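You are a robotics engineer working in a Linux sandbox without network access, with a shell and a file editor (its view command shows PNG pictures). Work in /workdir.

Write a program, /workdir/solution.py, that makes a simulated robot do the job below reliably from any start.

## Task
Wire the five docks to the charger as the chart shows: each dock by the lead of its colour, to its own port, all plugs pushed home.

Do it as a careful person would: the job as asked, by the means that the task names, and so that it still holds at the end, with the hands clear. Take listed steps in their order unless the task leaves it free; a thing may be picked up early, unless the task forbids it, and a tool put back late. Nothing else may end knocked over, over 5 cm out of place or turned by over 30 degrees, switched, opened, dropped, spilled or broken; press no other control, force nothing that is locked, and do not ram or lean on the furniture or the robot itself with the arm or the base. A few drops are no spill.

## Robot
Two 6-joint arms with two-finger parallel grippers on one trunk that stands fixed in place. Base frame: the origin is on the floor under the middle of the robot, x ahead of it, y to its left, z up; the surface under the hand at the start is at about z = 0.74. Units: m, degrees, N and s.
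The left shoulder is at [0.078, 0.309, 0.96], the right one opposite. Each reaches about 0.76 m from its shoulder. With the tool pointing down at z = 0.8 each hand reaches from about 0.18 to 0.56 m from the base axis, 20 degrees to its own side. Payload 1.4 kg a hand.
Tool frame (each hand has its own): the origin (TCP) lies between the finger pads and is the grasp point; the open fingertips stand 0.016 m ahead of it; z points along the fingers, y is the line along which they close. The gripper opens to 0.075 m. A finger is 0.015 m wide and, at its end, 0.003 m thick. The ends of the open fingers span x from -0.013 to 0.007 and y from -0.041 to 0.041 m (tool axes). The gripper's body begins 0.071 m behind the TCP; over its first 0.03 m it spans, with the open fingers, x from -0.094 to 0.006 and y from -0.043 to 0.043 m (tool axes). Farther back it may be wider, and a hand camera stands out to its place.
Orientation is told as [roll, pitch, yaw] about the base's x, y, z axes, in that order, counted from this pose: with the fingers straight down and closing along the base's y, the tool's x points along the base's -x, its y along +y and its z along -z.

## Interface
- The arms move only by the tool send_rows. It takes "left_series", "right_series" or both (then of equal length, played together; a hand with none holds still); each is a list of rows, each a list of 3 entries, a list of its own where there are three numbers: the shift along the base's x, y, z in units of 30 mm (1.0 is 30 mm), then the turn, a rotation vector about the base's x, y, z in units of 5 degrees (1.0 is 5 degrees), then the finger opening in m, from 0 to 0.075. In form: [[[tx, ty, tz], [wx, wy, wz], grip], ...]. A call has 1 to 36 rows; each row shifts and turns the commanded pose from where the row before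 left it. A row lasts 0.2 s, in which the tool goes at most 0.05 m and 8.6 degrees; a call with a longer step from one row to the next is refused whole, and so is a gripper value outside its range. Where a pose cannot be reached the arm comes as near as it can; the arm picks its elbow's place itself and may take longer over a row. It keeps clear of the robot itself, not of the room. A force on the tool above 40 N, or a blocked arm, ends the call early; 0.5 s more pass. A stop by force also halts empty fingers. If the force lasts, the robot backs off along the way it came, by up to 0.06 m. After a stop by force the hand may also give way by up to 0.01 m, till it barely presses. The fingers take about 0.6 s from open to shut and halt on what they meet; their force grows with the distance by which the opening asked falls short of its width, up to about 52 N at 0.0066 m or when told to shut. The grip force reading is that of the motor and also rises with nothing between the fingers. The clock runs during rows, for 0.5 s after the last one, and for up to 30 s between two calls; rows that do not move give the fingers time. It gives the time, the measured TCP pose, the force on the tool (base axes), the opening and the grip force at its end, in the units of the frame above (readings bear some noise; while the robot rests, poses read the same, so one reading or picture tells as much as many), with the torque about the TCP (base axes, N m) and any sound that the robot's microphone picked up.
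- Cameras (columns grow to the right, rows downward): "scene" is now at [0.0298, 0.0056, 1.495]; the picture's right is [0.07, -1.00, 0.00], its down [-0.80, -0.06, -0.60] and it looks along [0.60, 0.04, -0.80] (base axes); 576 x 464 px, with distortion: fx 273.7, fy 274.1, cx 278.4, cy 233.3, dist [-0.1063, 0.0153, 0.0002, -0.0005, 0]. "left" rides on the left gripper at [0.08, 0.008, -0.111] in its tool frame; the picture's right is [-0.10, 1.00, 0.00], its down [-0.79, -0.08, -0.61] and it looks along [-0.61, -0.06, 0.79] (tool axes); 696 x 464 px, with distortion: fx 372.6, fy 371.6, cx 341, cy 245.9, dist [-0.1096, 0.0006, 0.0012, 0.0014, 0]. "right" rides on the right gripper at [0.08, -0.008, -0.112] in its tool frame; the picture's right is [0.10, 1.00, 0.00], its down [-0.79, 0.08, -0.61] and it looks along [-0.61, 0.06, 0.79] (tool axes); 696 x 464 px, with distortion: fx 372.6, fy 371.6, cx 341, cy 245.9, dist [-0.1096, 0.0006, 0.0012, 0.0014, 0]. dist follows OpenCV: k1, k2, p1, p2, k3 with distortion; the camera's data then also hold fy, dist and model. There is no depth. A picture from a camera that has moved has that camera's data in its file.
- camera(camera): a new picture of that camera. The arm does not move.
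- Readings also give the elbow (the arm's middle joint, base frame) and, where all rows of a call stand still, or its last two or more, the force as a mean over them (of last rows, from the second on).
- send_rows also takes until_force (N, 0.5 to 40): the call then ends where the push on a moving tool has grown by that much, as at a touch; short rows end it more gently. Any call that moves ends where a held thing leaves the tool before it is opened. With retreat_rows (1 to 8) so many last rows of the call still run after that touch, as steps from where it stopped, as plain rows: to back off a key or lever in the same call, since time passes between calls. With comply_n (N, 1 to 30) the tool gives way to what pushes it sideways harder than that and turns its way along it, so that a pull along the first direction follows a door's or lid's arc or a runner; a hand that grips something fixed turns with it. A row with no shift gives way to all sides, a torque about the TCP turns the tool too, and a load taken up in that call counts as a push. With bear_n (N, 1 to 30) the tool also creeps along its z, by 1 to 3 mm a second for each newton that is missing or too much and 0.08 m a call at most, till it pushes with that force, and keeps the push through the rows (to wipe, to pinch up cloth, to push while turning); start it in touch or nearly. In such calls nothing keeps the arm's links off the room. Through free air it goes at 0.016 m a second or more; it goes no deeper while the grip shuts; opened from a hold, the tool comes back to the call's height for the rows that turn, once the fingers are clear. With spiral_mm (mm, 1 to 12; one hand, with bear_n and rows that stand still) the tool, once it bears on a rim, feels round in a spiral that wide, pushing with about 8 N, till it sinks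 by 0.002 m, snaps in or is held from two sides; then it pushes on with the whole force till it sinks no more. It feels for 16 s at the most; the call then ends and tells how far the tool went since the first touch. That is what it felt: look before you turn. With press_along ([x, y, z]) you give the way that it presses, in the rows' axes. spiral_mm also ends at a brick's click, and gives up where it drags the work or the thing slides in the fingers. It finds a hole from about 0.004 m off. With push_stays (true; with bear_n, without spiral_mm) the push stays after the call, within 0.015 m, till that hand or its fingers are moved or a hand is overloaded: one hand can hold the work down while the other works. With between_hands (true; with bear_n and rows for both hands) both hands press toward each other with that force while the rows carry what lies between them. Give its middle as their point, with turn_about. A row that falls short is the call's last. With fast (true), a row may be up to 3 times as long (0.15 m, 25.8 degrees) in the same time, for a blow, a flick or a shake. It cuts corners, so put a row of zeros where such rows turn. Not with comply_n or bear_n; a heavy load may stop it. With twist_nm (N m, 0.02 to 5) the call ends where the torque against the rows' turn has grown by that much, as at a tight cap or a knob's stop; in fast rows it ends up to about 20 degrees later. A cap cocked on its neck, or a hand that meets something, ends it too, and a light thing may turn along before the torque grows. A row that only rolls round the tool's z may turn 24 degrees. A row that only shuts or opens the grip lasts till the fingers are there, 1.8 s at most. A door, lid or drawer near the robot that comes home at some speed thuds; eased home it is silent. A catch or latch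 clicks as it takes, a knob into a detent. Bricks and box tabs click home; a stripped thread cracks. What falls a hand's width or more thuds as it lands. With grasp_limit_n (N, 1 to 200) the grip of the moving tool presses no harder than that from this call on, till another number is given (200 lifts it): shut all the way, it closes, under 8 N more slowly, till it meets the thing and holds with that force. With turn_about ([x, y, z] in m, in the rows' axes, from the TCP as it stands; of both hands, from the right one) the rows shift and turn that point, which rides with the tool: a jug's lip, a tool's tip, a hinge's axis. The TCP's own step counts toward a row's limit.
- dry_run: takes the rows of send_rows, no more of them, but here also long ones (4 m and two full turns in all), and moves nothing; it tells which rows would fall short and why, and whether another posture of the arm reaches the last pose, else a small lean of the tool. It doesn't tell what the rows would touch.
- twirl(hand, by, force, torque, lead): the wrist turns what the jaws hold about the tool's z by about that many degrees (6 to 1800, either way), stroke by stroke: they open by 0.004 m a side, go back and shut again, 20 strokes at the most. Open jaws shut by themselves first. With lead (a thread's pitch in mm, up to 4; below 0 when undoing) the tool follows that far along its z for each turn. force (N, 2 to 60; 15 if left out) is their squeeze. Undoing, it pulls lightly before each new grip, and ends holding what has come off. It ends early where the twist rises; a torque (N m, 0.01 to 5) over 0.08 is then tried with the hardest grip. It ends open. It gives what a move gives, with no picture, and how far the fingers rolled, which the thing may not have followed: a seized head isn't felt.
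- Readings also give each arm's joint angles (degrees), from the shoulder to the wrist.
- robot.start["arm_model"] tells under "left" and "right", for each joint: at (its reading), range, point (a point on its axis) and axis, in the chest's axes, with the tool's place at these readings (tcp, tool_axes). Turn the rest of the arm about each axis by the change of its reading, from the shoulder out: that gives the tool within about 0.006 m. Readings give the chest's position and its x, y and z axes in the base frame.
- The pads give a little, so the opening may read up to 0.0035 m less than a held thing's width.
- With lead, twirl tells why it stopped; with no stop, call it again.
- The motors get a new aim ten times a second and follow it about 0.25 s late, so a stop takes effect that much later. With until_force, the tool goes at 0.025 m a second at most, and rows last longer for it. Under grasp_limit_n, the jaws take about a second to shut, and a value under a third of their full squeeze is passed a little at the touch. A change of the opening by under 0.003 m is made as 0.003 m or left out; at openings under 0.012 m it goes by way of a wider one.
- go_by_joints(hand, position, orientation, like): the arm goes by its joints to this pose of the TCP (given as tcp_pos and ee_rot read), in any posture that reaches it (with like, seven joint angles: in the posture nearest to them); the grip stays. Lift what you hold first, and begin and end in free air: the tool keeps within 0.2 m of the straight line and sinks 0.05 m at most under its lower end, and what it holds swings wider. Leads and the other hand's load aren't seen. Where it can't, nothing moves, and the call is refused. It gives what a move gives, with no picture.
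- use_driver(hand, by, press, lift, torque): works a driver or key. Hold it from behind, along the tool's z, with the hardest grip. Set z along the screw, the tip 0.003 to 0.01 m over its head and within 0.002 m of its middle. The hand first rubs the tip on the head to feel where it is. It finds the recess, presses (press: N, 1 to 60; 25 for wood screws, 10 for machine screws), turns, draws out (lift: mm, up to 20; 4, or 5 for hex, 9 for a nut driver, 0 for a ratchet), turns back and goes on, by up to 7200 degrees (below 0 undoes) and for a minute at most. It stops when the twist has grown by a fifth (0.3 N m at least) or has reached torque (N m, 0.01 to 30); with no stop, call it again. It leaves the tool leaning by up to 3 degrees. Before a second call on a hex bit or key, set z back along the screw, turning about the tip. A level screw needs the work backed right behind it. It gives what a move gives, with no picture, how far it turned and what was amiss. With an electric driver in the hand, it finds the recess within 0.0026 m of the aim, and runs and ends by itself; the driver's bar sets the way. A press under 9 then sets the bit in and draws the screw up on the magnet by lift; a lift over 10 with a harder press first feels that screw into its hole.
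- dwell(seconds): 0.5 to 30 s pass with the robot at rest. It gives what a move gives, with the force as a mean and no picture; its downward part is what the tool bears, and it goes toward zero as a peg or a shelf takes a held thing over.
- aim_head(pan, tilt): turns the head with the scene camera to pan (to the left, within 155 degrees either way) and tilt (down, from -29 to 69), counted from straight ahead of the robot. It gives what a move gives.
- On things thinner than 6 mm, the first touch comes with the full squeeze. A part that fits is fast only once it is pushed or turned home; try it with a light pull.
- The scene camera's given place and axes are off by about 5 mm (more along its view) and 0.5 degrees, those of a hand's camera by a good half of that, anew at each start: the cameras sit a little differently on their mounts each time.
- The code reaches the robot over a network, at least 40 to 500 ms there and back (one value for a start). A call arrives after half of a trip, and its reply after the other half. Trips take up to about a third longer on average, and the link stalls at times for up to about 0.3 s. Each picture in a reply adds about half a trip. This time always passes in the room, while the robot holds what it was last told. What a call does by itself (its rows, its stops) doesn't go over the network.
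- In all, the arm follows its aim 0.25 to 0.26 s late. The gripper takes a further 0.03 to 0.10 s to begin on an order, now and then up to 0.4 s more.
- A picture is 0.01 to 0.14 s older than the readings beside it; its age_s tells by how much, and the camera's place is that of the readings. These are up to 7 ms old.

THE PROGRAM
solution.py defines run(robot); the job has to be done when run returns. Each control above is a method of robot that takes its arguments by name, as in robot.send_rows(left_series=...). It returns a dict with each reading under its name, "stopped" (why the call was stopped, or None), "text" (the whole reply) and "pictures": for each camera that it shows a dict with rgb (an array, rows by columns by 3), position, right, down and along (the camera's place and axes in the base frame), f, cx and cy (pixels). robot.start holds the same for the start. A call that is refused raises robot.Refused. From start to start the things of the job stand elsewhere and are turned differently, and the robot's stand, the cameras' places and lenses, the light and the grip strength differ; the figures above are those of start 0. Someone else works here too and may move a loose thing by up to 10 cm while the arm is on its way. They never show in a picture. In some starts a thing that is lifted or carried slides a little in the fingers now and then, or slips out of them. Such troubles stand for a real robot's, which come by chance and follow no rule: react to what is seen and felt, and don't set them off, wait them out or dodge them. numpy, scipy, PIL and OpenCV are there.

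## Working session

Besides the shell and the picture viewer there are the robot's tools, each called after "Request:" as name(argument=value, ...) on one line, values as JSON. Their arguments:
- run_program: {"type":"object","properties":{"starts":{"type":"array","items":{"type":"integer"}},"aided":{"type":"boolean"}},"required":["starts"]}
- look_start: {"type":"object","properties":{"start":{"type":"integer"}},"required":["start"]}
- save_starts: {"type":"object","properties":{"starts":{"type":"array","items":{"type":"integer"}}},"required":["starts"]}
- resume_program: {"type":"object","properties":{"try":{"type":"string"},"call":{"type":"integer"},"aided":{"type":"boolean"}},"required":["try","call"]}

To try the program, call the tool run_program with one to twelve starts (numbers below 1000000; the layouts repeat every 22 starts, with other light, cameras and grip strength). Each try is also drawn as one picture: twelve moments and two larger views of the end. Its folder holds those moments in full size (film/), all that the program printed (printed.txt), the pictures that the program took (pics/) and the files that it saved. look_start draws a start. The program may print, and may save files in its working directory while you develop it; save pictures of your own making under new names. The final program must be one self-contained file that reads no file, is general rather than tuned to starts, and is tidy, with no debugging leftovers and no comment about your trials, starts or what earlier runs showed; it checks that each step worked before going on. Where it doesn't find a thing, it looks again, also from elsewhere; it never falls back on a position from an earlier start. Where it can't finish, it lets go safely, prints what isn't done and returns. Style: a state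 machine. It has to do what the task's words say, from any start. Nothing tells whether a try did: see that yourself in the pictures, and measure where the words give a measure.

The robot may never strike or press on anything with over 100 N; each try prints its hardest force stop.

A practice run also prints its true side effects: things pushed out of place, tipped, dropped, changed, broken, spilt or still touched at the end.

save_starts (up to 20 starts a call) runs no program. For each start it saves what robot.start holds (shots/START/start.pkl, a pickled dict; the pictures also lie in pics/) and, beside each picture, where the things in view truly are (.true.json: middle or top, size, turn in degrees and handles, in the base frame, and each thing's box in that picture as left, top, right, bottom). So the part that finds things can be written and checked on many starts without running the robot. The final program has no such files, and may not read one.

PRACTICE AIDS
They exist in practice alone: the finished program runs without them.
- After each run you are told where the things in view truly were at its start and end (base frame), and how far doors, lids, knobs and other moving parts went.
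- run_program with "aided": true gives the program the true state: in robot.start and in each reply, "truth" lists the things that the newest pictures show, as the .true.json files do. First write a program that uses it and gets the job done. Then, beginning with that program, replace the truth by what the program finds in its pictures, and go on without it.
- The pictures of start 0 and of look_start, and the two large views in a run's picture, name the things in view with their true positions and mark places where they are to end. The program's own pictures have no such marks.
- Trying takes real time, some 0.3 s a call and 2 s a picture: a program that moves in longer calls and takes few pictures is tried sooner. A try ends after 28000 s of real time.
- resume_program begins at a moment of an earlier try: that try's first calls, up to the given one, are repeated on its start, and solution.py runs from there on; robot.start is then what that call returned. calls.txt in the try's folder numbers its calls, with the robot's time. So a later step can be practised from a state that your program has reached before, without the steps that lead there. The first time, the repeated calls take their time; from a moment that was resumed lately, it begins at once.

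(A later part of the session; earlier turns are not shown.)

```bash
cd /workdir && cat src/p6_plan.py; sed -n 1,260p src/p7_job.py
```

```text
# ----------------------------------------------------------------------------
# Room to move: clearances, routes, grips and places to set a plug down.
# ----------------------------------------------------------------------------

PUSH_PITCH = 43 * DEG                           # keeps the hand off both the table and the socket's face
PITCH_RANGE = np.array([35, 53]) * DEG
MOST_LEAN = 45 * DEG                            # how far the hand can roll with a plug on the table
PUSH_REACH = 0.38                               # an arm pushes badly farther to the side of its shoulder
HOVER = 0.055
SPREAD = 0.012                                  # how much wider than a thing the fingers open
LEASH = 0.43                                    # how far apart the ends of a cord may be taken
CRUISE = TABLE + 0.085                          # takes the fingers over the cords of seated plugs
STAGES = np.stack(np.meshgrid(np.arange(0.21, 0.62, 0.015), np.arange(-0.72, 0.721, 0.03), [LYING],
                              indexing="ij"), -1)[:, :, 0]
HEADINGS = np.arange(-180, 180, 15) * DEG
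FINGER_SECTIONS = [(.002, .012, .003), (-.010, .007, .005), (.002, -.004, .009), (-.020, -.008, .010),
                   (-.002, -.025, .017), (-.035, -.025, .017), (-.005, -.05, .024), (-.035, -.05, .024),
                   (-.06, -.055, .024)]         # tool x, tool z, thickness
PALM = ([(x, y, -.086, .017) for x in (-.079, -.044, -.009) for y in (-.04, -.014, .014, .04)]
        + [(x, y, z, .007) for x in (-.087, -.001) for y in (-.05, .05) for z in (-.078, -.094)]
        + [(-.044, 0, -.125, .035), (-.044, 0, -.166, .04), (.08, 0, -.111, .022), (.04, 0, -.115, .012)])
TRUNK = np.array([[[-.3, -.48, 0], [.17, .48, .852]], [[-.1, -.06, 0], [.08, .06, 1.6]],
                  [[0, .23, 0], [.135, .38, 1.0]], [[0, -.38, 0], [.135, -.23, 1.0]]])


def hand_spheres(opening):
    fingers = [(x, side * (opening + t) / 2, z, t / 2) for x, z, t in FINGER_SECTIONS for side in (-1, 1)]
    spheres = np.array(fingers + PALM)
    return spheres[:, :3], spheres[:, 3]


def gap(points, radii, boxes):
    """The least distance between any of some spheres (last but one axis) and some boxes."""
    least = np.full(points.shape[:-2], np.inf)
    for low, high in boxes:
        outside = np.maximum(np.maximum(low - points, points - high), 0)
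        least = np.minimum(least, (length(outside) - radii).min(-1))
    return least


def box(point, low, high):
    return np.array([point + low, point + high])


def fixture_boxes(feet):
    """Boxes round the charger, the docks, what stands in them, the chart and all past the table's ends."""
    *docks, charger = feet
    boxes = [box(charger, -CHARGER * [0, .5, 0], CHARGER * [1, .5, 1]),
             box(charger, [0.02, -0.12, 0], [0.07, 0.12, 0.004]),
             box(charger, [0.075, -0.6, 0], [0.4, 0.6, 0.35]),
             box(charger, [-0.5, -1, 0], [0.2, -0.84, 0.35]), box(charger, [-0.5, 0.84, 0], [0.2, 1, 0.35])]
    for foot in docks:
        boxes += [box(foot, -DOCK * [0, .5, 0], DOCK * [1, .5, 1]),
                  box(foot, [0.022, -0.025, 0], [0.072, 0.025, 0.245]),
                  box(foot, [-0.02, -0.01, 0], [0, 0.01, 0.009])]
    return boxes


def room(arm, tcp, axes, opening, boxes):
    """Clearance of the hand and forearm at true poses; below zero also where out of reach."""
    tcp, axes = np.broadcast_arrays(tcp[..., None], axes)
    shape, tcp, axes = tcp.shape[:-2], tcp[..., 0].reshape(-1, 3), axes.reshape(-1, 3, 3)
    q, margin = arm.joints_for(tcp, axes)
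    result, fine = np.full(len(q), -1.0), margin > 2.5 * DEG
    centres, radii = hand_spheres(opening)
    read_tcp, read_axes, joints, hinges = arm.linkage.forward(q[fine])
    hand = tcp[fine, None] + centres @ np.swapaxes(axes[fine], 1, 2)
    forearm = joints[:, None, 3] + np.array([0, .2, .4])[:, None] * (joints[:, None, 2] - joints[:, None, 3])
    motor = joints[:, None, 4] - 0.065 * hinges[:, None, 4]
    own = gap(read_tcp[:, None] + centres @ np.swapaxes(read_axes, 1, 2), radii, TRUNK)
    result[fine] = np.min([gap(hand, radii, boxes), gap(forearm, 0.05, boxes), gap(motor, 0.04, boxes),
                           np.where(own > 0, own + 0.02, -1),
                           (hand[..., 2] - radii)[:, -len(PALM):].min(1) - TABLE], 0)
    return result.reshape(shape)


def by_joints(arm, poses):
    """Rows through some poses with the joints moving evenly between them."""
    knots = np.array([arm.linkage.inverse(p - arm.model[SHIFT], a)[0] for p, a in poses])
    spans = [max(abs(b - a).max() / (6 * DEG), 1e-6) for a, b in zip(knots, knots[1:])]
    spans = np.r_[0, np.cumsum(np.maximum(spans, length(np.diff([p for p, _ in poses], axis=0)) / 0.03))]
    marks = np.r_[np.linspace(0, spans[-1], int(spans[-1]) + 3)[1:-1], spans[-1] - np.array([.3, .08, 0]) * min(spans[-1] / 2, 1)]
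    tcp, axes, _, _ = arm.linkage.forward(np.stack([np.interp(marks, spans, q) for q in knots.T], -1))
    return tcp + arm.model[SHIFT], axes


def route(arm, goal, boxes, anchor=None):
    """Rows to a pose that keep clear of all, and within a cord's length of its anchor."""
    start = arm.pose
    ends = [room(arm, *pose, arm.grip, boxes) for pose in (start, goal)]
    if ends[1] < 0:
        raise Setback(f"the {arm.side} hand has no room where it is to go")
    lifts = [EZ * up - EX * back for up in (0, 0.045, 0.09, 0.16, 0.24) for back in (0, 0.04, 0.09)]
    ways = sorted(itertools.product(lifts, repeat=2), key=lambda pair: length(pair[0]) + length(pair[1]))
    middle = np.array([0.33, (start[0][1] + goal[0][1]) / 2, 0.96]), tool_axes(0, 0)
    for wanted, detour, (rise, fall) in itertools.product((0.022, 0.008), ([], [middle]), ways):
        poses = [start, (start[0] + rise, start[1]), *detour, (goal[0] + fall, goal[1]), goal]
        for tcp, axes in (arm.sweep(poses, 0.03, 6.5 * DEG), by_joints(arm, poses)):
            way_out, way_in = length(tcp - start[0]), length(tcp - goal[0])
            needed = np.minimum(wanted, np.minimum(ends[0] + way_out / 4, ends[1] + way_in / 4) - 0.003)
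            floor = np.minimum(CRUISE, np.minimum(start[0][2] + way_out * 0.6, goal[0][2] + way_in * 0.6)) - 0.004
            leash = np.inf if anchor is None else max(LEASH, length(np.array([start[0], goal[0]]) - anchor).max()) + 0.01
            if ((tcp[:, 2] >= floor).all() and (anchor is None or length(tcp - anchor).max() < leash)
                    and arm.joints_for(tcp, axes)[1].min() > 0.6 * DEG
                    and abs(np.diff(arm.joints_for(tcp, axes)[0], axis=0)).max(initial=0) < 30 * DEG
                    and (room(arm, tcp, axes, arm.grip, boxes) >= needed).all()):
                return tcp, axes
    raise Setback(f"the {arm.side} hand finds no clear way")


class Grip:
    """A way to hold a lying plug by its sides: from behind or (flipped) from its tip."""

    def __init__(self, arm, pitch, roll=0.0, flipped=False):
        self.arm, self.pitch, self.roll, self.flipped = arm, pitch, roll, flipped
        self.steep = pitch < PITCH_RANGE[0]
        self.can_push = not self.steep and not flipped

    def pose(self, centre, yaw, tilt=0.0):
        """The tool's pose; a steep grip takes the plug's upper part, above any cord beside it."""
        frame = turn(2, yaw + np.pi * self.flipped) @ turn(0, self.roll) @ turn(1, tilt if self.flipped else -tilt)
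        axes = frame @ tool_axes(0, self.pitch)
        behind, low = 0.007 - 0.005 * self.pitch / PUSH_PITCH, 0.001 if self.steep or self.roll else 0.003
        return centre - frame @ [behind, 0, low] - axes @ FINGERTIP, axes

    def room(self, centre, yaw, boxes, opening=0.03, tilt=0.0):
        tcp, axes = self.pose(centre, yaw, tilt)
        return np.minimum(*(room(self.arm, tcp + EZ * up, axes, opening, boxes) for up in (0, HOVER)))

    def tipping(self, stage, sense, boxes):
        """The pose that tips a plug over from its side, and the way out from it; None without room."""
        tcp, axes = self.pose(stage.centre, stage.yaw)
        roll = spin(stage.axes[:, 0] * sense * 55 * DEG)
        tcp, axes, away = stage.centre + EZ * 0.003 + roll @ (tcp - stage.centre), roll @ axes, roll[:, 2]
        clear = room(self.arm, tcp + np.array([0 * EZ, EZ * 0.04, away * HOVER]), axes, 0.03, boxes).min() > 0.004
        return (tcp, axes, away) if clear else None

    def winding(self, centre, yaw):
        """The hand's yaw, counted on past a half turn as the arm's joints add up to it."""
        base = bearing(centre - self.arm.linkage.base)
        return base + wrap(yaw + np.pi * self.flipped - base)


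class Planner:
    """Chooses grips, and places on the table to set a plug down."""

    def __init__(self, arms, fixtures):
        self.arms, self.fixtures, self.maps = arms, fixtures, {}

    def open_grips(self, plug, boxes, roll=0.0):
        """The grips with room at a plug, the plainer ones first; failing those, grips that lean aside.

        The grips for pushing have the given roll.
        """
        plain = ([(pitch * DEG, roll) for pitch in (43, 38, 48)] + [(pitch * DEG, 0) for pitch in (0, 15, 28, -12)])
        leaning = [(pitch * DEG, side * 18 * DEG) for pitch in (0, 15, 28) for side in (-1, 1)]
        for choices in (plain, leaning):
            grips = [Grip(arm, *angles, flipped) for flipped in (False, True) for angles in choices
                     for arm in self.arms if not (flipped and angles[1] == roll != 0)]
            grips = [grip for grip in grips if grip.room(plug.centre, plug.yaw, boxes, plug.width + SPREAD) > 0.004]
            if grips:
                break
        return grips

    def reach(self, grip):
        """At which stages and headings a grip has room."""
        key = grip.arm, grip.pitch, grip.roll
        if key not in self.maps:
            self.maps[key] = np.stack([Grip(*key).room(STAGES, yaw, self.fixtures) for yaw in HEADINGS], -1) > 0.008
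        return np.roll(self.maps[key], len(HEADINGS) // 2 * grip.flipped, -1)

    def pushers(self, home):
        """The arms that can push a plug home there."""
        def fit(arm):
            return min(room(arm, *Grip(arm, pitch).pose(home.centre - EX * back, 0), 0.03, self.fixtures)
                       for pitch in PUSH_PITCH + np.array([-4, 4]) * DEG for back in (0, 0.022))
        near = [arm for arm in self.arms if abs(arm.linkage.base[1] - home.centre[1]) < PUSH_REACH]
        return [arm for arm in near if fit(arm) > 0] or [max(self.arms, key=fit)]

    def readiness(self, home, roll):
        """How surely a plug at each stage and heading can be taken in a grip for pushing it home."""
        return np.max([ndimage.uniform_filter(self.reach(Grip(arm, PUSH_PITCH, roll)) * 1.0, (3, 3, 5),
                                              mode=("constant", "constant", "wrap")) for arm in self.pushers(home)], 0)

    def cheapest(self, grips, plug, anchor, cost, boxes, tip_sense=0):
        """The grip and the stage with the least cost, given one for each stage and heading; or None.

        A cord that is bent far round from its other end, the anchor, springs back or loops.
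        """
        options, chord = [], bearing(plug.centre - anchor)
        unturned = wrap(plug.yaw - chord) - wrap(bearing(STAGES - anchor) - chord)[..., None]
        for grip in grips:
            turns = grip.winding(STAGES[..., None, :], HEADINGS) - grip.winding(plug.centre, plug.yaw)
            bend = abs(unturned + turns)
            total = cost + 0.04 * abs(turns) + 0.05 * (bend + abs(grip.pitch)) + 3 * (bend - 100 * DEG).clip(0)
            total = np.where(self.reach(grip) & (abs(turns) < 170 * DEG), total, np.inf)
            for at in zip(*np.unravel_index(np.argsort(total, None)[:200], total.shape)):
                stage = Plug(STAGES[at[:2]], HEADINGS[at[2]], plug.width)
                if (np.isfinite(total[at]) and grip.room(stage.centre, stage.yaw, boxes) > 0.006
                        and (not tip_sense or grip.tipping(stage, tip_sense, boxes))):
                    options.append((total[at], grip, stage))
                    break
        return min(options, key=lambda option: option[0])[1:] if options else None


# ----------------------------------------------------------------------------
# The job as a state machine: each state does one step, checks it and names the next.
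#
# Cords that hook each other pull plugs out, so the work goes in this order: the dock
# plugs of the leads that lie the right way round; then the leads that lie the wrong
# way round are drawn out lengthwise to their docks' side; then the charger plugs of
# the former; last the latter, one whole lead at a time.
# ----------------------------------------------------------------------------

HEAD_POSES = [(0, 54), (18, 50), (-18, 50), (8, 44), (-8, 58)]
SURVEY_POSES = [(0, 28, 0, 0.24), (24, 36, -13, 0.21), (-24, 36, 13, 0.21), (0, 42, 0, 0.19)]
LOOK_POSES = [(0, 0, 0, 0.2), (0, 12, 0, 0.2), (0, -12, 0, 0.2), (30, 0, 0, 0.2), (-30, 0, 0, 0.2),
              (0, 24, 0, 0.21), (0, 12, 0, 0.26), (0, 28, 0, 0.28), (0, 0, 0, 0.33), (0, 12, 0, 0.4)]
CHART_POSES = [(-28, 45, 0, 0.5), (-15, 50, 0, 0.5), (-38, 50, 0, 0.5), (0, 50, 0, 0.52), (15, 50, 0, 0.5)]
STROKES = [(18, 3), (25, 0), (29, 0), (33, 0), (22, 4), (36, 0)]    # newtons of push, degrees of rocking
AIM_HEIGHTS = [0.0008, 0.0023, -0.0007, 0.0008]
NOSE_UP = {"flat": DEG, "small": -DEG}          # a flat plug jams when its nose droops
PROUD = 0.002                                   # a plug that stands out farther is not home
MOST_TRIES, MOST_RESEATS, MOST_SETBACKS = 30, 6, 70


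class End:
    """One end of a lead and the socket it belongs in."""

    def __init__(self, lead, kind, socket, name):
        self.lead, self.kind, self.socket, self.name = lead, kind, socket, name
        self.other = self.plug = None
        self.seated = self.snapped = self.doubted = self.waiting = False
        self.crossed = self.told_apart = False
        self.tries = self.fumbles = self.reseats = 0
        self.roll = 0.0
        self.stages, self.tows, self.tugs = [], [], []

    @property
    def home(self):
        return Plug(self.socket.point - EX * BODY / 2, 0, WIDTH[self.kind])

    @property
    def place(self):
        return self.home.centre if self.seated or self.plug is None else self.plug.centre

    @property
    def span(self):
        """From this end's socket to the other's."""
        return self.other.socket.point - self.socket.point

    @property
    def lean(self):
        """The hand's roll for taking the plug by its sides."""
        return np.clip(self.roll, -MOST_LEAN, MOST_LEAN)

    @property
    def on_its_side(self):
        return abs(self.roll - self.lean) > 20 * DEG

    @property
    def needs_tow(self):
        if not self.crossed or self.socket.in_dock or self.other.seated or len(self.tows) > 3:
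            return False
        return not self.tows or (self.tows[-1] - self.place)[1] * np.sign(self.span[1]) > 0.08

    def swap(self, plug):
        """What was taken for this end is the lead's other one."""
        self.plug, self.other.plug = self.other.plug, plug
        self.told_apart = self.other.told_apart = True

    def rank(self):
        if self.needs_tow:
            step = 1, length(self.span)
        elif self.crossed:
            step = 3, -length(self.span), not self.socket.in_dock
        elif self.socket.in_dock:
            step = 0, -length(self.span)
        else:
            step = 2 if self.other.seated else 4, -self.place[1] * np.sign(self.span[1])
        return self.tries > MOST_TRIES / 2, step[0] > 2, self.waiting and step[0] < 3, *step


class Wiring:
    def __init__(self, robot):
        self.robot = robot
        self.arms = [Arm(robot, side) for side in SIDES]
        self.fixtures, self.ends = [], []
        self.end = self.grip = self.hold = self.taken = self.head_pose = None
        self.looks = self.setbacks = self.tip_sense = 0
        self.inspected = False
        self.troubles = Setback, robot.Refused, ValueError, IndexError, cv2.error

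    def run(self):
        state = self.find_layout
        while state:
            try:
                state = state()
            except self.troubles as trouble:
                print(f"{state.__name__}: {trouble}")
                self.setbacks += 1
                state = self.recover if self.setbacks < MOST_SETBACKS else self.finish

    # -- helpers

    def fixed(self):
        return self.fixtures + [box(end.socket.point, [-0.04, -0.009, -0.006], [0, 0.009, 0.006])
                                for end in self.ends if end.seated]

    def obstacles(self, arm):
        return self.fixed() + [box(other.pose[0], [-0.14, -0.09, -0.02], [0.11, 0.09, 0.3])
                               for other in self.arms if other is not arm]

    def go(self, arm, pose):
        anchor = self.end.other.place if self.taken and self.end.other.seated else None
        arm.travel(*route(arm, pose, self.obstacles(arm), anchor))
        arm.settle()

    def park(self, but=None):
        for arm in self.arms:
            place = np.array([0.22, 0.5 * np.sign(arm.linkage.base[1]), 1.0])
            if arm is not but and length(arm.pose[0] - place) > 0.02:
                self.go(arm, (place, tool_axes(0, 0)))

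    def nearest_first(self, point):
        return sorted(self.arms, key=lambda arm: abs(arm.linkage.base[1] - point[1]))

    def head_view(self, number):
        pan, tilt = pose = HEAD_POSES[number % len(HEAD_POSES)]
        if pose != self.head_pose:
            self.robot.aim_head(pan=pan, tilt=tilt)
            self.head_pose = pose
        return View(self.robot.camera(camera="scene")["pictures"]["scene"])

    def views_of(self, point, arms, poses, most):
        """Hand views of a point, from the first few poses of each arm that have room."""
        for arm in arms:
            origin, camera = arm.camera_in_tool()
            left = most
            for yaw, pitch, roll, distance in poses:
                axes = tool_axes(yaw * DEG, pitch * DEG, roll * DEG)
                tcp = point - axes @ (origin + distance * camera @ [0, -np.sin(17 * DEG), np.cos(17 * DEG)])
                if left and room(arm, tcp, axes, arm.grip, self.fixed()) > 0.026:
                    left -= 1
                    self.park(but=arm)
                    self.go(arm, (tcp, axes))
                    yield arm.look()

    def socket_shift(self, view, socket):
        """How far a socket shows from where the arm's model has it."""
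        near = [other for other in self.survey.sockets
                if other.in_dock == socket.in_dock and length(other.point - socket.point) < 0.04]
        shift, score = face_shift(view, near, self.eyes[view.arm].masks(view).max(-1).astype(np.float32))
        if score < 0.3:
            raise Setback("the socket does not show")
        return shift

    # -- states: finding things

    def find_layout(self):
        self.park()
        self.looks += 1
        head = self.head_view(self.looks - 1)
        charger, docks, white = find_fixtures(head)
        self.chart = find_chart(head, white)
        self.survey = Survey(self.arms, head, charger, docks)
        self.fixtures = fixture_boxes(self.survey.feet)
        self.eyes = {"head": Eye(white, table_tint(head)[0])}
        return self.measure_sockets

    def survey_with(self, arm):
        """Shows a hand's camera the charger and the docks on its side, each from several places."""
        survey, views = self.survey, []
        docks = sorted(survey.docks, key=lambda dock: abs(dock.point[1] - arm.linkage.base[1]))
        docks = [dock for dock in docks if dock is docks[0] or dock.point[1] * arm.linkage.base[1] > 0]
        for target in docks + [survey.ports[COUNT // 2]]:
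            group = [target] if target.in_dock else survey.ports
            for yaw, pitch, roll, distance in SURVEY_POSES:
                poses = [(yaw * share, pitch - lower, roll, distance + more)
                         for more in (0, 0.025, 0.05) for share in (1, 0.6, 0.3) for lower in (0, 8, 16, 24)]
                for view in self.views_of(target.point, [arm], poses, 1):
                    reach = 0.015 if not target.in_dock else 0.025 if len(views) > 1 else 0.042
                    if survey.sight(arm, view, group, reach):
                        views.append(view)
                        survey.fit()
                        survey.sight(arm, view, [dock for dock in survey.docks if dock not in group], 0.008)
                        self.fixtures = fixture_boxes(survey.feet)
        if len(views) < 4:
            raise Setback(f"the {arm.side} hand sees too few sockets")
        survey.find_fingertips(arm, views)
        faces = [view.sample(view.rgb, face_grid(dock.point - EZ * 0.008, 0.02, 0.008, 0))
                 for dock in survey.docks for owner, view, _ in dock.sightings if owner is arm]
        self.eyes[arm] = Eye(np.median(tint(faces), (0, 1, 2)), table_tint(*views)[0])

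    def measure_sockets(self):
        survey = self.survey
        for arm in self.arms:
            self.survey_with(arm)
        self.park()
        survey.fit()
        if min(len(socket.sightings) for socket in survey.sockets) < 2:
            raise Setback("a socket was not found")
        for socket in survey.sockets:
            socket.learn_face()
        self.fixtures = fixture_boxes(survey.feet)
        self.planner = Planner(self.arms, self.fixtures)
        return self.read_chart

    def read_chart(self):
        """Reads the chart from the head and, where something hides part of it, also from the hands."""
        survey, columns = self.survey, [(None, 0)] * 3
        from_hands = self.views_of(self.chart[145, 240], self.arms, CHART_POSES, 3)
        for view in itertools.chain([survey.head], from_hands):
            rows = chart_rows(view, self.chart)
            if rows:
                read = map(best_match, chart_scores(rows, survey.docks, survey.ports))
                columns = [max(both, key=lambda match: match[1]) for both in zip(columns, read)]
            matches, margins = zip(*columns)
            if min(margins) > 0.2:
                break
        if min(margins) < 0.13:
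            raise Setback("the chart cannot be read")
        for lead, dock, port in sorted(zip(*matches)):
            name = list(PALETTE)[lead]
            print(f"chart: the {name} lead joins dock {dock + 1} and port {port + 1}, from the left")
            flat = End(lead, "flat", survey.ports[port], f"the {name} lead's charger plug")
            small = End(lead, "small", survey.docks[dock], f"the {name} lead's dock plug")
            flat.other, small.other = small, flat
            self.ends += [flat, small]
        self.looks = 0
        return self.choose

    def follow_lead(self, flat, small):
        """Tells from the head's view which of a lead's loose plugs now lies where."""
        def cost(plugs):
            moved = sum(0.4 if new is None else 0 if end.plug is None else min(length(new.centre - end.place), 0.35)
                        for end, new in zip(loose, plugs))
            both = len(plugs) == 2 and None not in plugs
            return moved + 0.05 * sum(map(seen.index, plugs)) + (0.1 * (plugs[0].width < plugs[1].width) if both else 0)

        loose = [end for end in (flat, small) if not end.seated]
        seen, cord = self.table.plugs[flat.lead] + [None, None], self.table.cord(flat.lead)
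        plugs = min(itertools.permutations(seen, len(loose)), key=cost)
        for end, plug in sorted(zip(loose, plugs), key=lambda pair: pair[1] is None):
            if plug is None and len(cord) and (end.plug is None or length(cord - end.place).min() > 0.04):
                plug = Plug(cord[length(cord - end.other.place).argmax()], 0, WIDTH[end.kind])
            end.plug = plug or end.plug
        if len(loose) == 2 and flat.plug and small.plug:
            flat.crossed = small.crossed = (small.place - flat.place) @ flat.span < 0

    def choose(self):
        """Looks the table over and picks the plug to deal with next."""
        self.park()
        for arm in self.arms:
            if any("pop" in sound for sound in arm.heard):
                for end in self.ends:
                    end.doubted |= end.seated
            arm.heard.clear()
        if any(end.doubted for end in self.ends):
            return self.inspect
        self.table = Tabletop(self.survey.place_head(self.head_view(self.looks)), self.eyes["head"], self.fixed())
        for flat, small in zip(self.ends[::2], self.ends[1::2]):
            self.follow_lead(flat, small)
```

```bash
cd /workdir && sed -n 260,750p src/p7_job.py
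```

```text
            self.follow_lead(flat, small)
        return self.take_next

    def take_next(self):
        ends = [end for end in self.ends if not end.seated and end.tries < MOST_TRIES]
        if ends:
            self.end, self.inspected = min(ends, key=End.rank), False
            return self.locate
        if self.inspected:
            return self.finish
        for end in self.ends:
            end.doubted = end.seated
        self.inspected = True
        return self.inspect

    def spot(self, view, near, reach):
        """Notes the loose plugs of the lead at hand that a view shows; tells if the wanted one is there."""
        end, eye = self.end, self.eyes[view.arm]
        plugs = [plug for plug in plugs_in_view(view, eye.cover(view, end.lead), near, reach)
                 if not end.other.seated or length(plug.centre - end.other.place) > 0.05]
        plugs.sort(key=lambda plug: length(plug.centre - end.place))
        nearer = [plug for plug in plugs
                  if end.plug and length(plug.centre - end.place) < length(plug.centre - end.other.place)]
        for plug in plugs:
            if plug.kind == end.kind or end.other.seated or (end.told_apart and plug in nearer):
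                end.plug, self.around = plug, Surroundings(view, eye.masks(view), end.lead, plug)
                return True
        if nearer:
            end.swap(nearer[0])
        return False

    def locate(self):
        """Finds the plug exactly, from above."""
        end = self.end
        end.tries += 1
        end.fumbles += 1
        guess = end.plug
        if guess is not None:
            pushers = self.planner.pushers(end.home)
            arms = [grip.arm for grip in self.planner.open_grips(guess, self.fixed())
                    if grip.can_push and grip.arm in pushers and not end.needs_tow][:1]
            arms += [arm for arm in self.nearest_first(guess.centre) if arm not in arms]
            for view in self.views_of(guess.centre, arms, LOOK_POSES, 2):
                if self.spot(view, guess.centre, 0.12):
                    return self.plan
                if end.plug is not guess:
                    return self.choose
        return self.search

    def search(self):
        """Looks along the table for a plug that is not where it was thought to be."""
        end = self.end
        self.looks += 1
        if end.fumbles % 2:
            middle = np.mean([socket.point for socket in self.survey.sockets], 0) * [1, 1, 0] - EX * 0.1 + EZ * LYING
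            for near in middle + np.outer(np.linspace(-0.5, 0.5, 6), EY):
                for view in self.views_of(near, self.nearest_first(near)[:1], LOOK_POSES[-3:], 1):
                    if self.spot(view, near, 0.19):
                        return self.locate if end.tries < MOST_TRIES else self.choose
        return self.tug

    # -- states: taking a plug

    def stage_cost(self):
        """For each stage and heading, how badly it suits the plug at hand."""
        end, other = self.end, self.end.other
        moves, from_other = STAGES - end.place, STAGES - other.place
        cost = 20 * (length(from_other) - LEASH + 0.03).clip(0) * other.seated
        if end.needs_tow:
            lane = sum(ahead.crossed and ahead.socket.in_dock and length(ahead.span) > length(end.span) + 1e-6
                       for ahead in self.ends)
            cost += 4 * abs(STAGES[..., 0] - other.socket.point[0] + 0.065 + 0.05 * lane)
            cost += 2 * abs(STAGES[..., 1] - end.socket.point[1] - (0.475 + 0.04 * lane) * np.sign(end.span[1]))
        else:
            cost += sum(0.6 * (length(STAGES - used) < 0.05) for used in end.stages)
            cost += length(moves) + 2 * (-moves @ end.plug.axes[:, 0]).clip(0) + (0.33 - length(from_other)).clip(0)
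            cost += 0.5 * length(STAGES - end.home.centre)
        swing = 0.5 * (60 * DEG - abs(wrap(HEADINGS - end.plug.yaw))).clip(0) * end.on_its_side
        return (cost[..., None] + self.table.hazard(STAGES, HEADINGS, end.lead) + swing
                + 1.5 * (1 - self.planner.readiness(end.home, end.lean)) + 0.25 * (abs(HEADINGS) - 75 * DEG).clip(0))

    def plan(self):
        """Takes the plug straight home if a grip allows, else first to a better place."""
        end, around = self.end, self.around
        if end.kind == "flat" != end.plug.kind and not end.on_its_side:
            end.roll = np.copysign(90 * DEG, end.roll)
        grips = self.planner.open_grips(end.plug, self.fixed(), end.lean)
        if (around.covered or around.pinned) and not end.waiting and end.rank()[3] < 3:
            end.waiting, end.tries, end.fumbles = True, end.tries - 1, end.fumbles - 1
            return self.take_next
        if end.fumbles % 3 == 0 or (around.covered and end.fumbles % 3 == 1):
            return self.tug
        steep = [grip for grip in grips if grip.steep]
        direct = [grip for grip in grips if grip.can_push and grip.arm in self.planner.pushers(end.home)]
        awkward = end.on_its_side or end.fumbles > 1 or (around.flanked and len(end.stages) < 3)
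        if direct and not end.needs_tow and not (steep and awkward):
            self.grip, self.stage = direct[0], None
            return self.grasp
        cost = self.stage_cost()
        for self.tip_sense in (-np.sign(end.roll), np.sign(end.roll), 0) if end.on_its_side else (0,):
            choice = self.planner.cheapest(steep or grips, end.plug, end.other.place, cost, self.fixed(), self.tip_sense)
            if choice:
                self.grip, self.stage = choice
                return self.grasp
        return self.tug

    def last_look(self, view, grip, guess):
        """Fits a plug from just above it."""
        eye, lead = self.eyes[grip.arm], self.end.lead
        if grip.steep:
            along, up = (0.004, 0) if grip.pitch < 20 * DEG else (0.0003, 0.002)
            plug, error = fit_plug(view, eye.cover(view, lead), guess, [along, 0.005, up, 3 * DEG, 0.001, 0])
        else:
            plug, error = fit_from_behind(view, eye, lead, guess)
        if error > 0.3:
            raise Setback(f"{self.end.name} does not lie where it was seen")
        return plug

    def descend(self, arm, tcp, axes):
        """Lowers the open fingers round what they are to take, and shuts them."""
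        arm.move((tcp + EZ * 0.015, axes), (tcp, axes), step=0.008, free=False)
        off = arm.pose[0] - tcp
        if length(off) > 0.003:
            arm.move((tcp - 0.8 * off, axes), step=0.008, free=False)
        if arm.pose[0][2] > tcp[2] + 0.0045:
            raise Setback(f"something is in the fingers' way at {self.end.name}")
        arm.set_grip(0, 4)

    def feel(self, view, grip, plug):
        """Tells from the fingers' opening how they hold a plug, and notes how it lay."""
        end, arm = self.end, grip.arm
        felt = next((name for name, width in FELT.items() if abs(arm.width - width) < 0.001), None)
        may_be_rolled = not grip.steep or plug.width > WIDTH[end.kind] + 0.001
        off = abs(wrap(2 * (ROLLS - grip.roll * (-1) ** grip.flipped))) / 2
        if felt == end.other.kind == end.plug.kind and not end.other.seated:
            end.swap(plug)
            return felt
        if felt == "on its side":
            rolls = ROLLS[off > 50 * DEG]
        elif may_be_rolled and 0.0012 < arm.width - FELT[end.kind] < 0.0045:
            felt, rolls = "on an edge", ROLLS[abs(off - 42 * DEG) < 20 * DEG]
        else:
            end.roll = 0.0 if grip.steep else end.roll
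            return felt
        guess = Plug(end.plug.centre, plug.yaw, WIDTH[end.kind])
        end.roll = best_roll(view, self.eyes[arm].cover(view, end.lead), guess, rolls)
        return felt

    def take(self, grip, guess):
        end, arm = self.end, grip.arm
        self.park(but=arm)
        arm.grip = WIDTH[end.kind] + SPREAD
        if grip.roll and not grip.steep:
            guess = Plug(guess.centre, guess.yaw, WIDTH[end.kind]).rolled(grip.roll)
            arm.grip -= SPREAD / 4
        tcp, axes = grip.pose(guess.centre, guess.yaw)
        self.go(arm, (tcp + EZ * HOVER, axes))
        arm.move((tcp + EZ * 0.025, axes), step=0.015)
        view = arm.look()
        plug = self.last_look(view, grip, guess)
        tilt = plug.tilt if grip.room(plug.centre, plug.yaw, self.fixed(), arm.grip, plug.tilt) > 0.002 else 0
        if plug.tilt < tilt - 9 * DEG:
            raise Setback(f"{end.name} lies nose down")
        tcp, axes = grip.pose(plug.centre, plug.yaw, tilt)
        if tilt:
            arm.move((tcp + EZ * 0.025, axes), step=0.015)
        if grip.steep and end.fumbles % 3 == 1:
            end.fumbles += 1                    # where a steep grip fails, only the cord can be taken
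        self.descend(arm, tcp, axes)
        felt = self.feel(view, grip, plug)
        rolled = felt in ("on an edge", "on its side")
        if felt != end.kind and not (rolled and self.stage):
            end.fumbles -= rolled and not (grip.roll or self.around.flanked)
            raise Setback(f"the fingers closed to {arm.width} m on {end.name}")
        end.plug, plug.width = plug, WIDTH[end.kind]
        self.grip, self.hold, self.taken, self.rounds = grip, Hold(plug, arm.pose), (arm, tcp, axes), 0

    def lift(self):
        """Lifts what was taken; other plugs that lay under its cord may then come free."""
        arm, _, axes = self.taken
        arm.move((arm.pose[0] + EZ * 0.04, axes), step=0.015, free=False)
        for end in self.ends:
            end.waiting = False

    def grasp(self):
        self.take(self.grip, self.end.plug)
        self.end.snapped = False
        self.lift()
        return self.set_aside if self.stage else self.carry

    def put_down(self, arm, tcp, axes, away=EZ):
        self.go(arm, (tcp + EZ * 0.04, axes))
        arm.move((tcp + EZ * 0.001, axes), step=0.012, free=False)
        self.taken = None
        arm.set_grip(arm.width + 0.016 * away[2])
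        arm.move((tcp + away * HOVER, axes), step=0.02)

    def set_aside(self):
        """Puts the plug down at its stage; one that lay on its side is tipped over there."""
        end, arm, stage = self.end, self.grip.arm, self.stage
        way = self.grip.pose(stage.centre, stage.yaw)
        if self.tip_sense and end.on_its_side:
            way, end.roll = self.grip.tipping(stage, self.tip_sense, self.fixed()), -self.tip_sense * MOST_LEAN
        towing = end.needs_tow
        self.put_down(arm, *way)
        end.plug, end.fumbles = stage, 0
        (end.tows if towing else end.stages).append(stage.centre)
        return self.choose if towing or end.tries >= MOST_TRIES else self.locate

    def plan_tug(self, view):
        """The piece of cord to pinch, the grip for it and where to draw it."""
        end = self.end

        def badness(found):
            point, free = found[0].centre, found[1]
            return (abs(length(point - end.place) - 0.07) + 15 * max(0.018 - free, 0)
                    + 10 * max(0.12 - length(point - end.other.place), 0)
                    + sum(0.2 * (length(point - tried) < 0.02) for tried in end.tugs))

        for piece, _ in sorted(cord_pieces(view, self.eyes[view.arm].masks(view), end.lead, end.place), key=badness):
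            if piece.axes[:, 0] @ (end.place - piece.centre) < 0:
                piece.yaw = wrap(piece.yaw + np.pi)
            to_plug = end.place - STAGES
            slack = max(length(piece.centre - end.other.place), 0.25) if end.other.seated else np.inf
            cost = (length(STAGES - piece.centre)
                    + 5 * (length(end.place - piece.centre) + 0.08 - length(to_plug)).clip(0)
                    + 3 * (0.1 - gap(STAGES[..., None, :], 0, self.fixed())).clip(0)
                    + 20 * (length(STAGES - end.other.place) - slack).clip(0))
            cost = (cost[..., None] + self.table.hazard(STAGES, HEADINGS, end.lead) / 2
                    + 0.1 * abs(wrap(HEADINGS - bearing(to_plug)[..., None])))
            grips = [grip for grip in self.planner.open_grips(piece, self.fixed()) if grip.steep]
            choice = self.planner.cheapest(grips, piece, end.other.place, cost, self.fixed())
            if choice:
                return piece, *choice
        return None

    def tug(self):
        """Draws a plug that cannot be seen or taken into the open, by its cord."""
        end = self.end
        if end.plug is None:
            raise Setback(f"neither {end.name} nor its cord shows")
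        near = end.place - end.plug.axes[:, 0] * 0.04
        views = self.views_of(near, self.nearest_first(near), LOOK_POSES[6:] + LOOK_POSES[:6], 2)
        piece, grip, stage = next(filter(None, map(self.plan_tug, views)), [None] * 3)
        if piece is None:
            raise Setback(f"no piece of the cord of {end.name} can be taken")
        end.tugs.append(piece.centre)
        arm = grip.arm
        self.park(but=arm)
        arm.grip = piece.width + SPREAD
        tcp, axes = grip.pose(piece.centre, piece.yaw)
        self.go(arm, (tcp + EZ * HOVER, axes))
        self.descend(arm, tcp, axes)
        if not 0.001 < arm.width < 0.006:
            raise Setback(f"the fingers closed to {arm.width} m on the cord of {end.name}")
        self.taken = arm, tcp, axes
        self.lift()
        self.put_down(arm, *grip.pose(stage.centre, stage.yaw))
        end.fumbles = 0
        return self.choose

    # -- states: plugging in

    def see_hold(self):
        """Looks how the plug sits in the hand; gives the view."""
        arm = self.grip.arm
        view = arm.look()
        if arm.width < 0.008 or self.hold.refit(view, self.eyes[arm], self.end.lead) > 0.35:
            raise Setback(f"{self.end.name} is not in the hand as it should be")
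        return view

    def facing(self, tip):
        """The tool's pose that holds the plug straight with its tip at a point."""
        axes = tool_axes(0, np.clip(self.hold.pitch + NOSE_UP[self.end.kind], *PITCH_RANGE))
        return tip - self.hold.plug((np.zeros(3), axes)).tip, axes

    def back_off(self, arm, tcp, axes, most):
        """How far, up to some most, the hand has room to draw back from a pose."""
        backs = np.arange(most, 0.005, -0.003)
        clear = room(arm, tcp - np.outer(backs[:-1], EX), axes, 0.02, self.fixtures) > 0
        return backs[np.argmax(np.r_[clear, True])]

    def carry(self):
        end, arm = self.end, self.grip.arm
        tcp, axes = self.facing(end.socket.point)
        goal = tcp - EX * self.back_off(arm, tcp, axes, 0.03) + EZ * 0.008
        if end.crossed and end.other.seated:
            high = (goal + end.other.place) / 2 * [1, 1, 0] - EX * 0.11 + EZ * (TABLE + 0.22)
            if room(arm, high, axes, 0.02, self.obstacles(arm)) > 0.02:
                self.go(arm, (high, axes))
        self.go(arm, (goal, axes))
        if length(arm.pose[0] - goal) > 0.025:
            raise Setback(f"{end.name} is held back by its cord")
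        self.see_hold()
        return self.align

    def miss(self):
        """How far the plug's tip is from the socket across its face, as the hand's camera sees it."""
        socket, view = self.end.socket, self.see_hold()
        tip = view.on_plane(view.project(self.hold.plug(view.tool).tip), 0, socket.point[0])
        return tip - socket.point - self.socket_shift(view, socket) - EZ * AIM_HEIGHTS[self.rounds]

    def align(self):
        """Taps the socket's face with the plug's tip till it lands in the socket's mouth."""
        arm, point = self.grip.arm, self.end.socket.point
        if not self.rounds:
            self.aim = self.facing(point)
        (tcp, axes), before = self.aim, 0
        back = self.back_off(arm, tcp, axes, 0.02)
        # Straight ahead of the shoulder the base joint hardly turns on the way in, and would
        # stick anywhere within its friction: a swerve brings it there always from one side.
        base = arm.joints_for(tcp, axes)[0][0]
        swerve = EY * 0.011 * np.sign(base) * (abs(base) < 20 * DEG)
        for tap in range(14):
            arm.move((tcp - EX * back, axes), (tcp - EX * back + swerve, axes), (tcp - EX * back, axes),
                     step=0.007 if swerve.any() else 0.012, free=False)
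            arm.travel(np.linspace(tcp - EX * back * 0.8, tcp + EX * 0.002, 6), np.array([axes] * 6),
                       force=(np.outer([0, 0, 0, 0, 1, 2.5], EX), point), hold=3)
            miss = self.miss()
            if abs(self.hold.pitch - np.clip(self.hold.pitch, *PITCH_RANGE)) > 3 * DEG and tap:
                raise Setback(f"{self.end.name} sits askew in the hand")
            askew = length(spin_between(self.facing(point)[1], axes))
            if abs(miss).max() < 0.001 + 0.00005 * tap and askew < (2 + 0.2 * tap) * DEG:
                self.aim = tcp, axes
                return self.push
            if not tap and not self.rounds:
                short = np.clip(arm.pose[0][0] - tcp[0], -0.005, 0.005)
                miss -= short * (EX + EZ * 0.7 * (short > 0))
            tcp = tcp - miss * np.where(miss * before < 0, 0.6, 1 if abs(miss).max() > 0.003 else 0.7)
            before = miss
            if askew > 1.5 * DEG:
                tcp, axes = self.facing(self.hold.plug((tcp, axes)).tip)
            if length(tcp - self.facing(point)[0]) > 0.025:
                break
        raise Setback(f"{self.end.name} does not come to its socket")

    def stroke(self, force, rocking=0):
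        """Pushes the plug along its socket once; tells if it snapped."""
        arm, point, heard = self.grip.arm, self.end.socket.point, len(self.grip.arm.heard)
        tcp, axes = self.aim
        held = 6 if rocking else 4
        pushes = np.r_[np.linspace(0.25, 1, 8), np.ones(held), 0.7, 0.4, 0.1, 0] * force
        rocks = turn(1, np.r_[np.zeros(7), np.sin(np.arange(1, held + 1) * np.pi / 3), np.zeros(5)] * rocking * DEG)
        arm.follow(point + rocks @ (tcp - point) + EX * 0.006, rocks @ axes, (np.outer(pushes, EX), point), hold=0)
        return any("snap" in sound for sound in arm.heard[heard:])

    def straighten(self):
        """Swings the aim about the socket's mouth, so that the plug in it comes level."""
        (tcp, axes), point = self.aim, self.end.socket.point
        tilt = self.hold.plug(self.see_hold().tool).tilt
        droop = NOSE_UP[self.end.kind] - tilt
        swing = turn(1, -np.clip(droop, -1.5 * DEG, 2.5 * DEG))
        if abs(droop) < 9 * DEG and PITCH_RANGE[0] < np.arccos(-(swing @ axes)[2, 2]) < PITCH_RANGE[1]:
            self.aim = point + swing @ (tcp - point), swing @ axes

    def push(self):
        """Pushes in strokes of growing force till the plug snaps, then once more to its stop.

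        Once its tip is in, the socket bears the plug: it is then never pulled out again.
        """
        arm = self.grip.arm
        mouth = arm.pose[0][0]
        for force, rocking in STROKES:
            if self.stroke(force, rocking):
                self.end.snapped = True
                self.stroke(22)
                return self.release
            if not self.taken or arm.pose[0][0] > mouth + 0.0023:
                self.taken = None
                self.straighten()
            elif abs(self.miss()).max() > 0.002:
                break
        if not self.taken:
            self.end.doubted = True
            return self.release
        self.rounds += 1
        if self.rounds < len(AIM_HEIGHTS):
            return self.align
        raise Setback(f"{self.end.name} does not go into its socket")

    def release(self):
        arm = self.grip.arm
        tcp, axes = arm.pose
        arm.follow(tcp[None], axes[None], hold=2, free=False)
        self.taken, self.end.seated, self.end.plug = None, True, None
        arm.set_grip(arm.width + 0.012)
        arm.move((tcp + [-0.01, 0, 0.045], axes), step=0.02, free=False)
        arm.settle()
        print(f"{self.end.name} is " + ("in, to be looked at" if self.end.doubted else "home"))
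        return self.choose

    # -- states: checks, trouble and the end

    def standing_out(self, view, end):
        """How far a plug stands out from its place in its socket; without end if it is not there."""
        guess = end.home
        try:
            guess.centre += self.socket_shift(view, end.socket)
        except Setback:
            return np.inf
        plug, error = fit_plug(view, self.eyes[view.arm].cover(view, end.lead), guess,
                               [0.003, 0.001, 0, 3 * DEG, 0.0005, 5 * DEG])
        return guess.centre[0] - plug.centre[0] if error < 0.35 else np.inf

    def inspect(self):
        """Looks at each plug that may or may not be home."""
        for end in sorted(self.ends, key=lambda end: end.socket.point[1]):
            if not end.doubted:
                continue
            outs = []
            for view in self.views_of(end.home.centre, self.nearest_first(end.home.centre), LOOK_POSES[5:], 2):
                outs.append(self.standing_out(view, end))
                for near in self.ends:
                    if near is not end and near.doubted and near.seated and length(near.place - end.place) < 0.1:
                        near.doubted = self.standing_out(view, near) > PROUD / 2
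                if outs[0] < PROUD / 2 or len(outs) == 2:
                    break
            out = np.mean([out for out in outs if np.isfinite(out)] or np.inf)
            allowed = 2 * PROUD if end.snapped and end.reseats else PROUD
            end.doubted, end.seated = False, end.seated and out < allowed
            if not end.seated:
                print(f"{end.name} is not home")
                if out < 0.012 and end.reseats < MOST_RESEATS:
                    self.end, end.plug = end, Plug(end.home.centre - EX * out, 0, WIDTH[end.kind])
                    return self.reseat
        return self.choose

    def reseat(self):
        """Takes a plug that hangs in its socket, sets it straight and pushes it home, to be looked at again.

        One that stays stuck is drawn out and put in afresh.
        """
        end, point = self.end, self.end.socket.point
        end.reseats += 1
        self.stage, self.inspected, end.doubted = None, False, True
        self.take(Grip(self.planner.pushers(end.home)[0], PUSH_PITCH), end.plug)
        (arm, tcp, axes), self.taken = self.taken, None
        swing = turn(2, -end.plug.yaw)
        tcp, axes = point + swing @ (tcp - point), swing @ axes
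        arm.move((tcp, axes), twist=2 * DEG, free=False)
        if end.reseats % 2 or end.snapped:
            self.aim = tcp + EX * (point[0] - end.plug.tip[0]), axes
            return self.push
        arm.move((tcp - EX * self.back_off(arm, tcp, axes, 0.03), axes), step=0.005, free=False)
        self.taken = arm, *self.grip.pose((end.home.centre - EX * 0.05) * [1, 1, 0] + EZ * LYING, 0)
        self.see_hold()
        return self.align

    def let_go(self):
        """Sets down what a hand holds, opens the fingers and lifts the hands off the table."""
        if self.taken and self.taken[0].width > 0.001:
            arm = self.taken[0]
            try:
                tcp, axes = arm.pose
                if length(tcp - self.end.home.centre) < 0.03:
                    arm.move((tcp - EX * self.back_off(arm, tcp, axes, 0.03), axes), step=0.012, free=False)
                if tcp[2] > TABLE + 0.022:
                    arm.settle()
                    self.put_down(*self.taken)
            except self.troubles as trouble:
                print(f"setting down: {trouble}")
        self.taken = None
        for arm in self.arms:
            if arm.grip < 0.005:
                arm.set_grip(arm.width + 0.014)
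            if arm.pose[0][2] < TABLE + HOVER:
                arm.rise(0.045)
            arm.settle()

    def recover(self):
        if self.end and any(length(arm.pose[0] - self.end.home.centre) < 0.03 for arm in self.arms):
            self.end.doubted = True
        self.let_go()
        if self.ends:
            return self.choose
        return self.find_layout if self.looks < 2 * len(HEAD_POSES) else self.finish

    def finish(self):
        try:
            self.let_go()
            self.park()
        except self.troubles as trouble:
            print(f"finish: {trouble}")
        left = [end.name for end in self.ends if not end.seated] if self.ends else ["all the wiring"]
        print("not done: " + ", ".join(left) if left else "all five docks are wired")


def run(robot):
    Wiring(robot).run()
```

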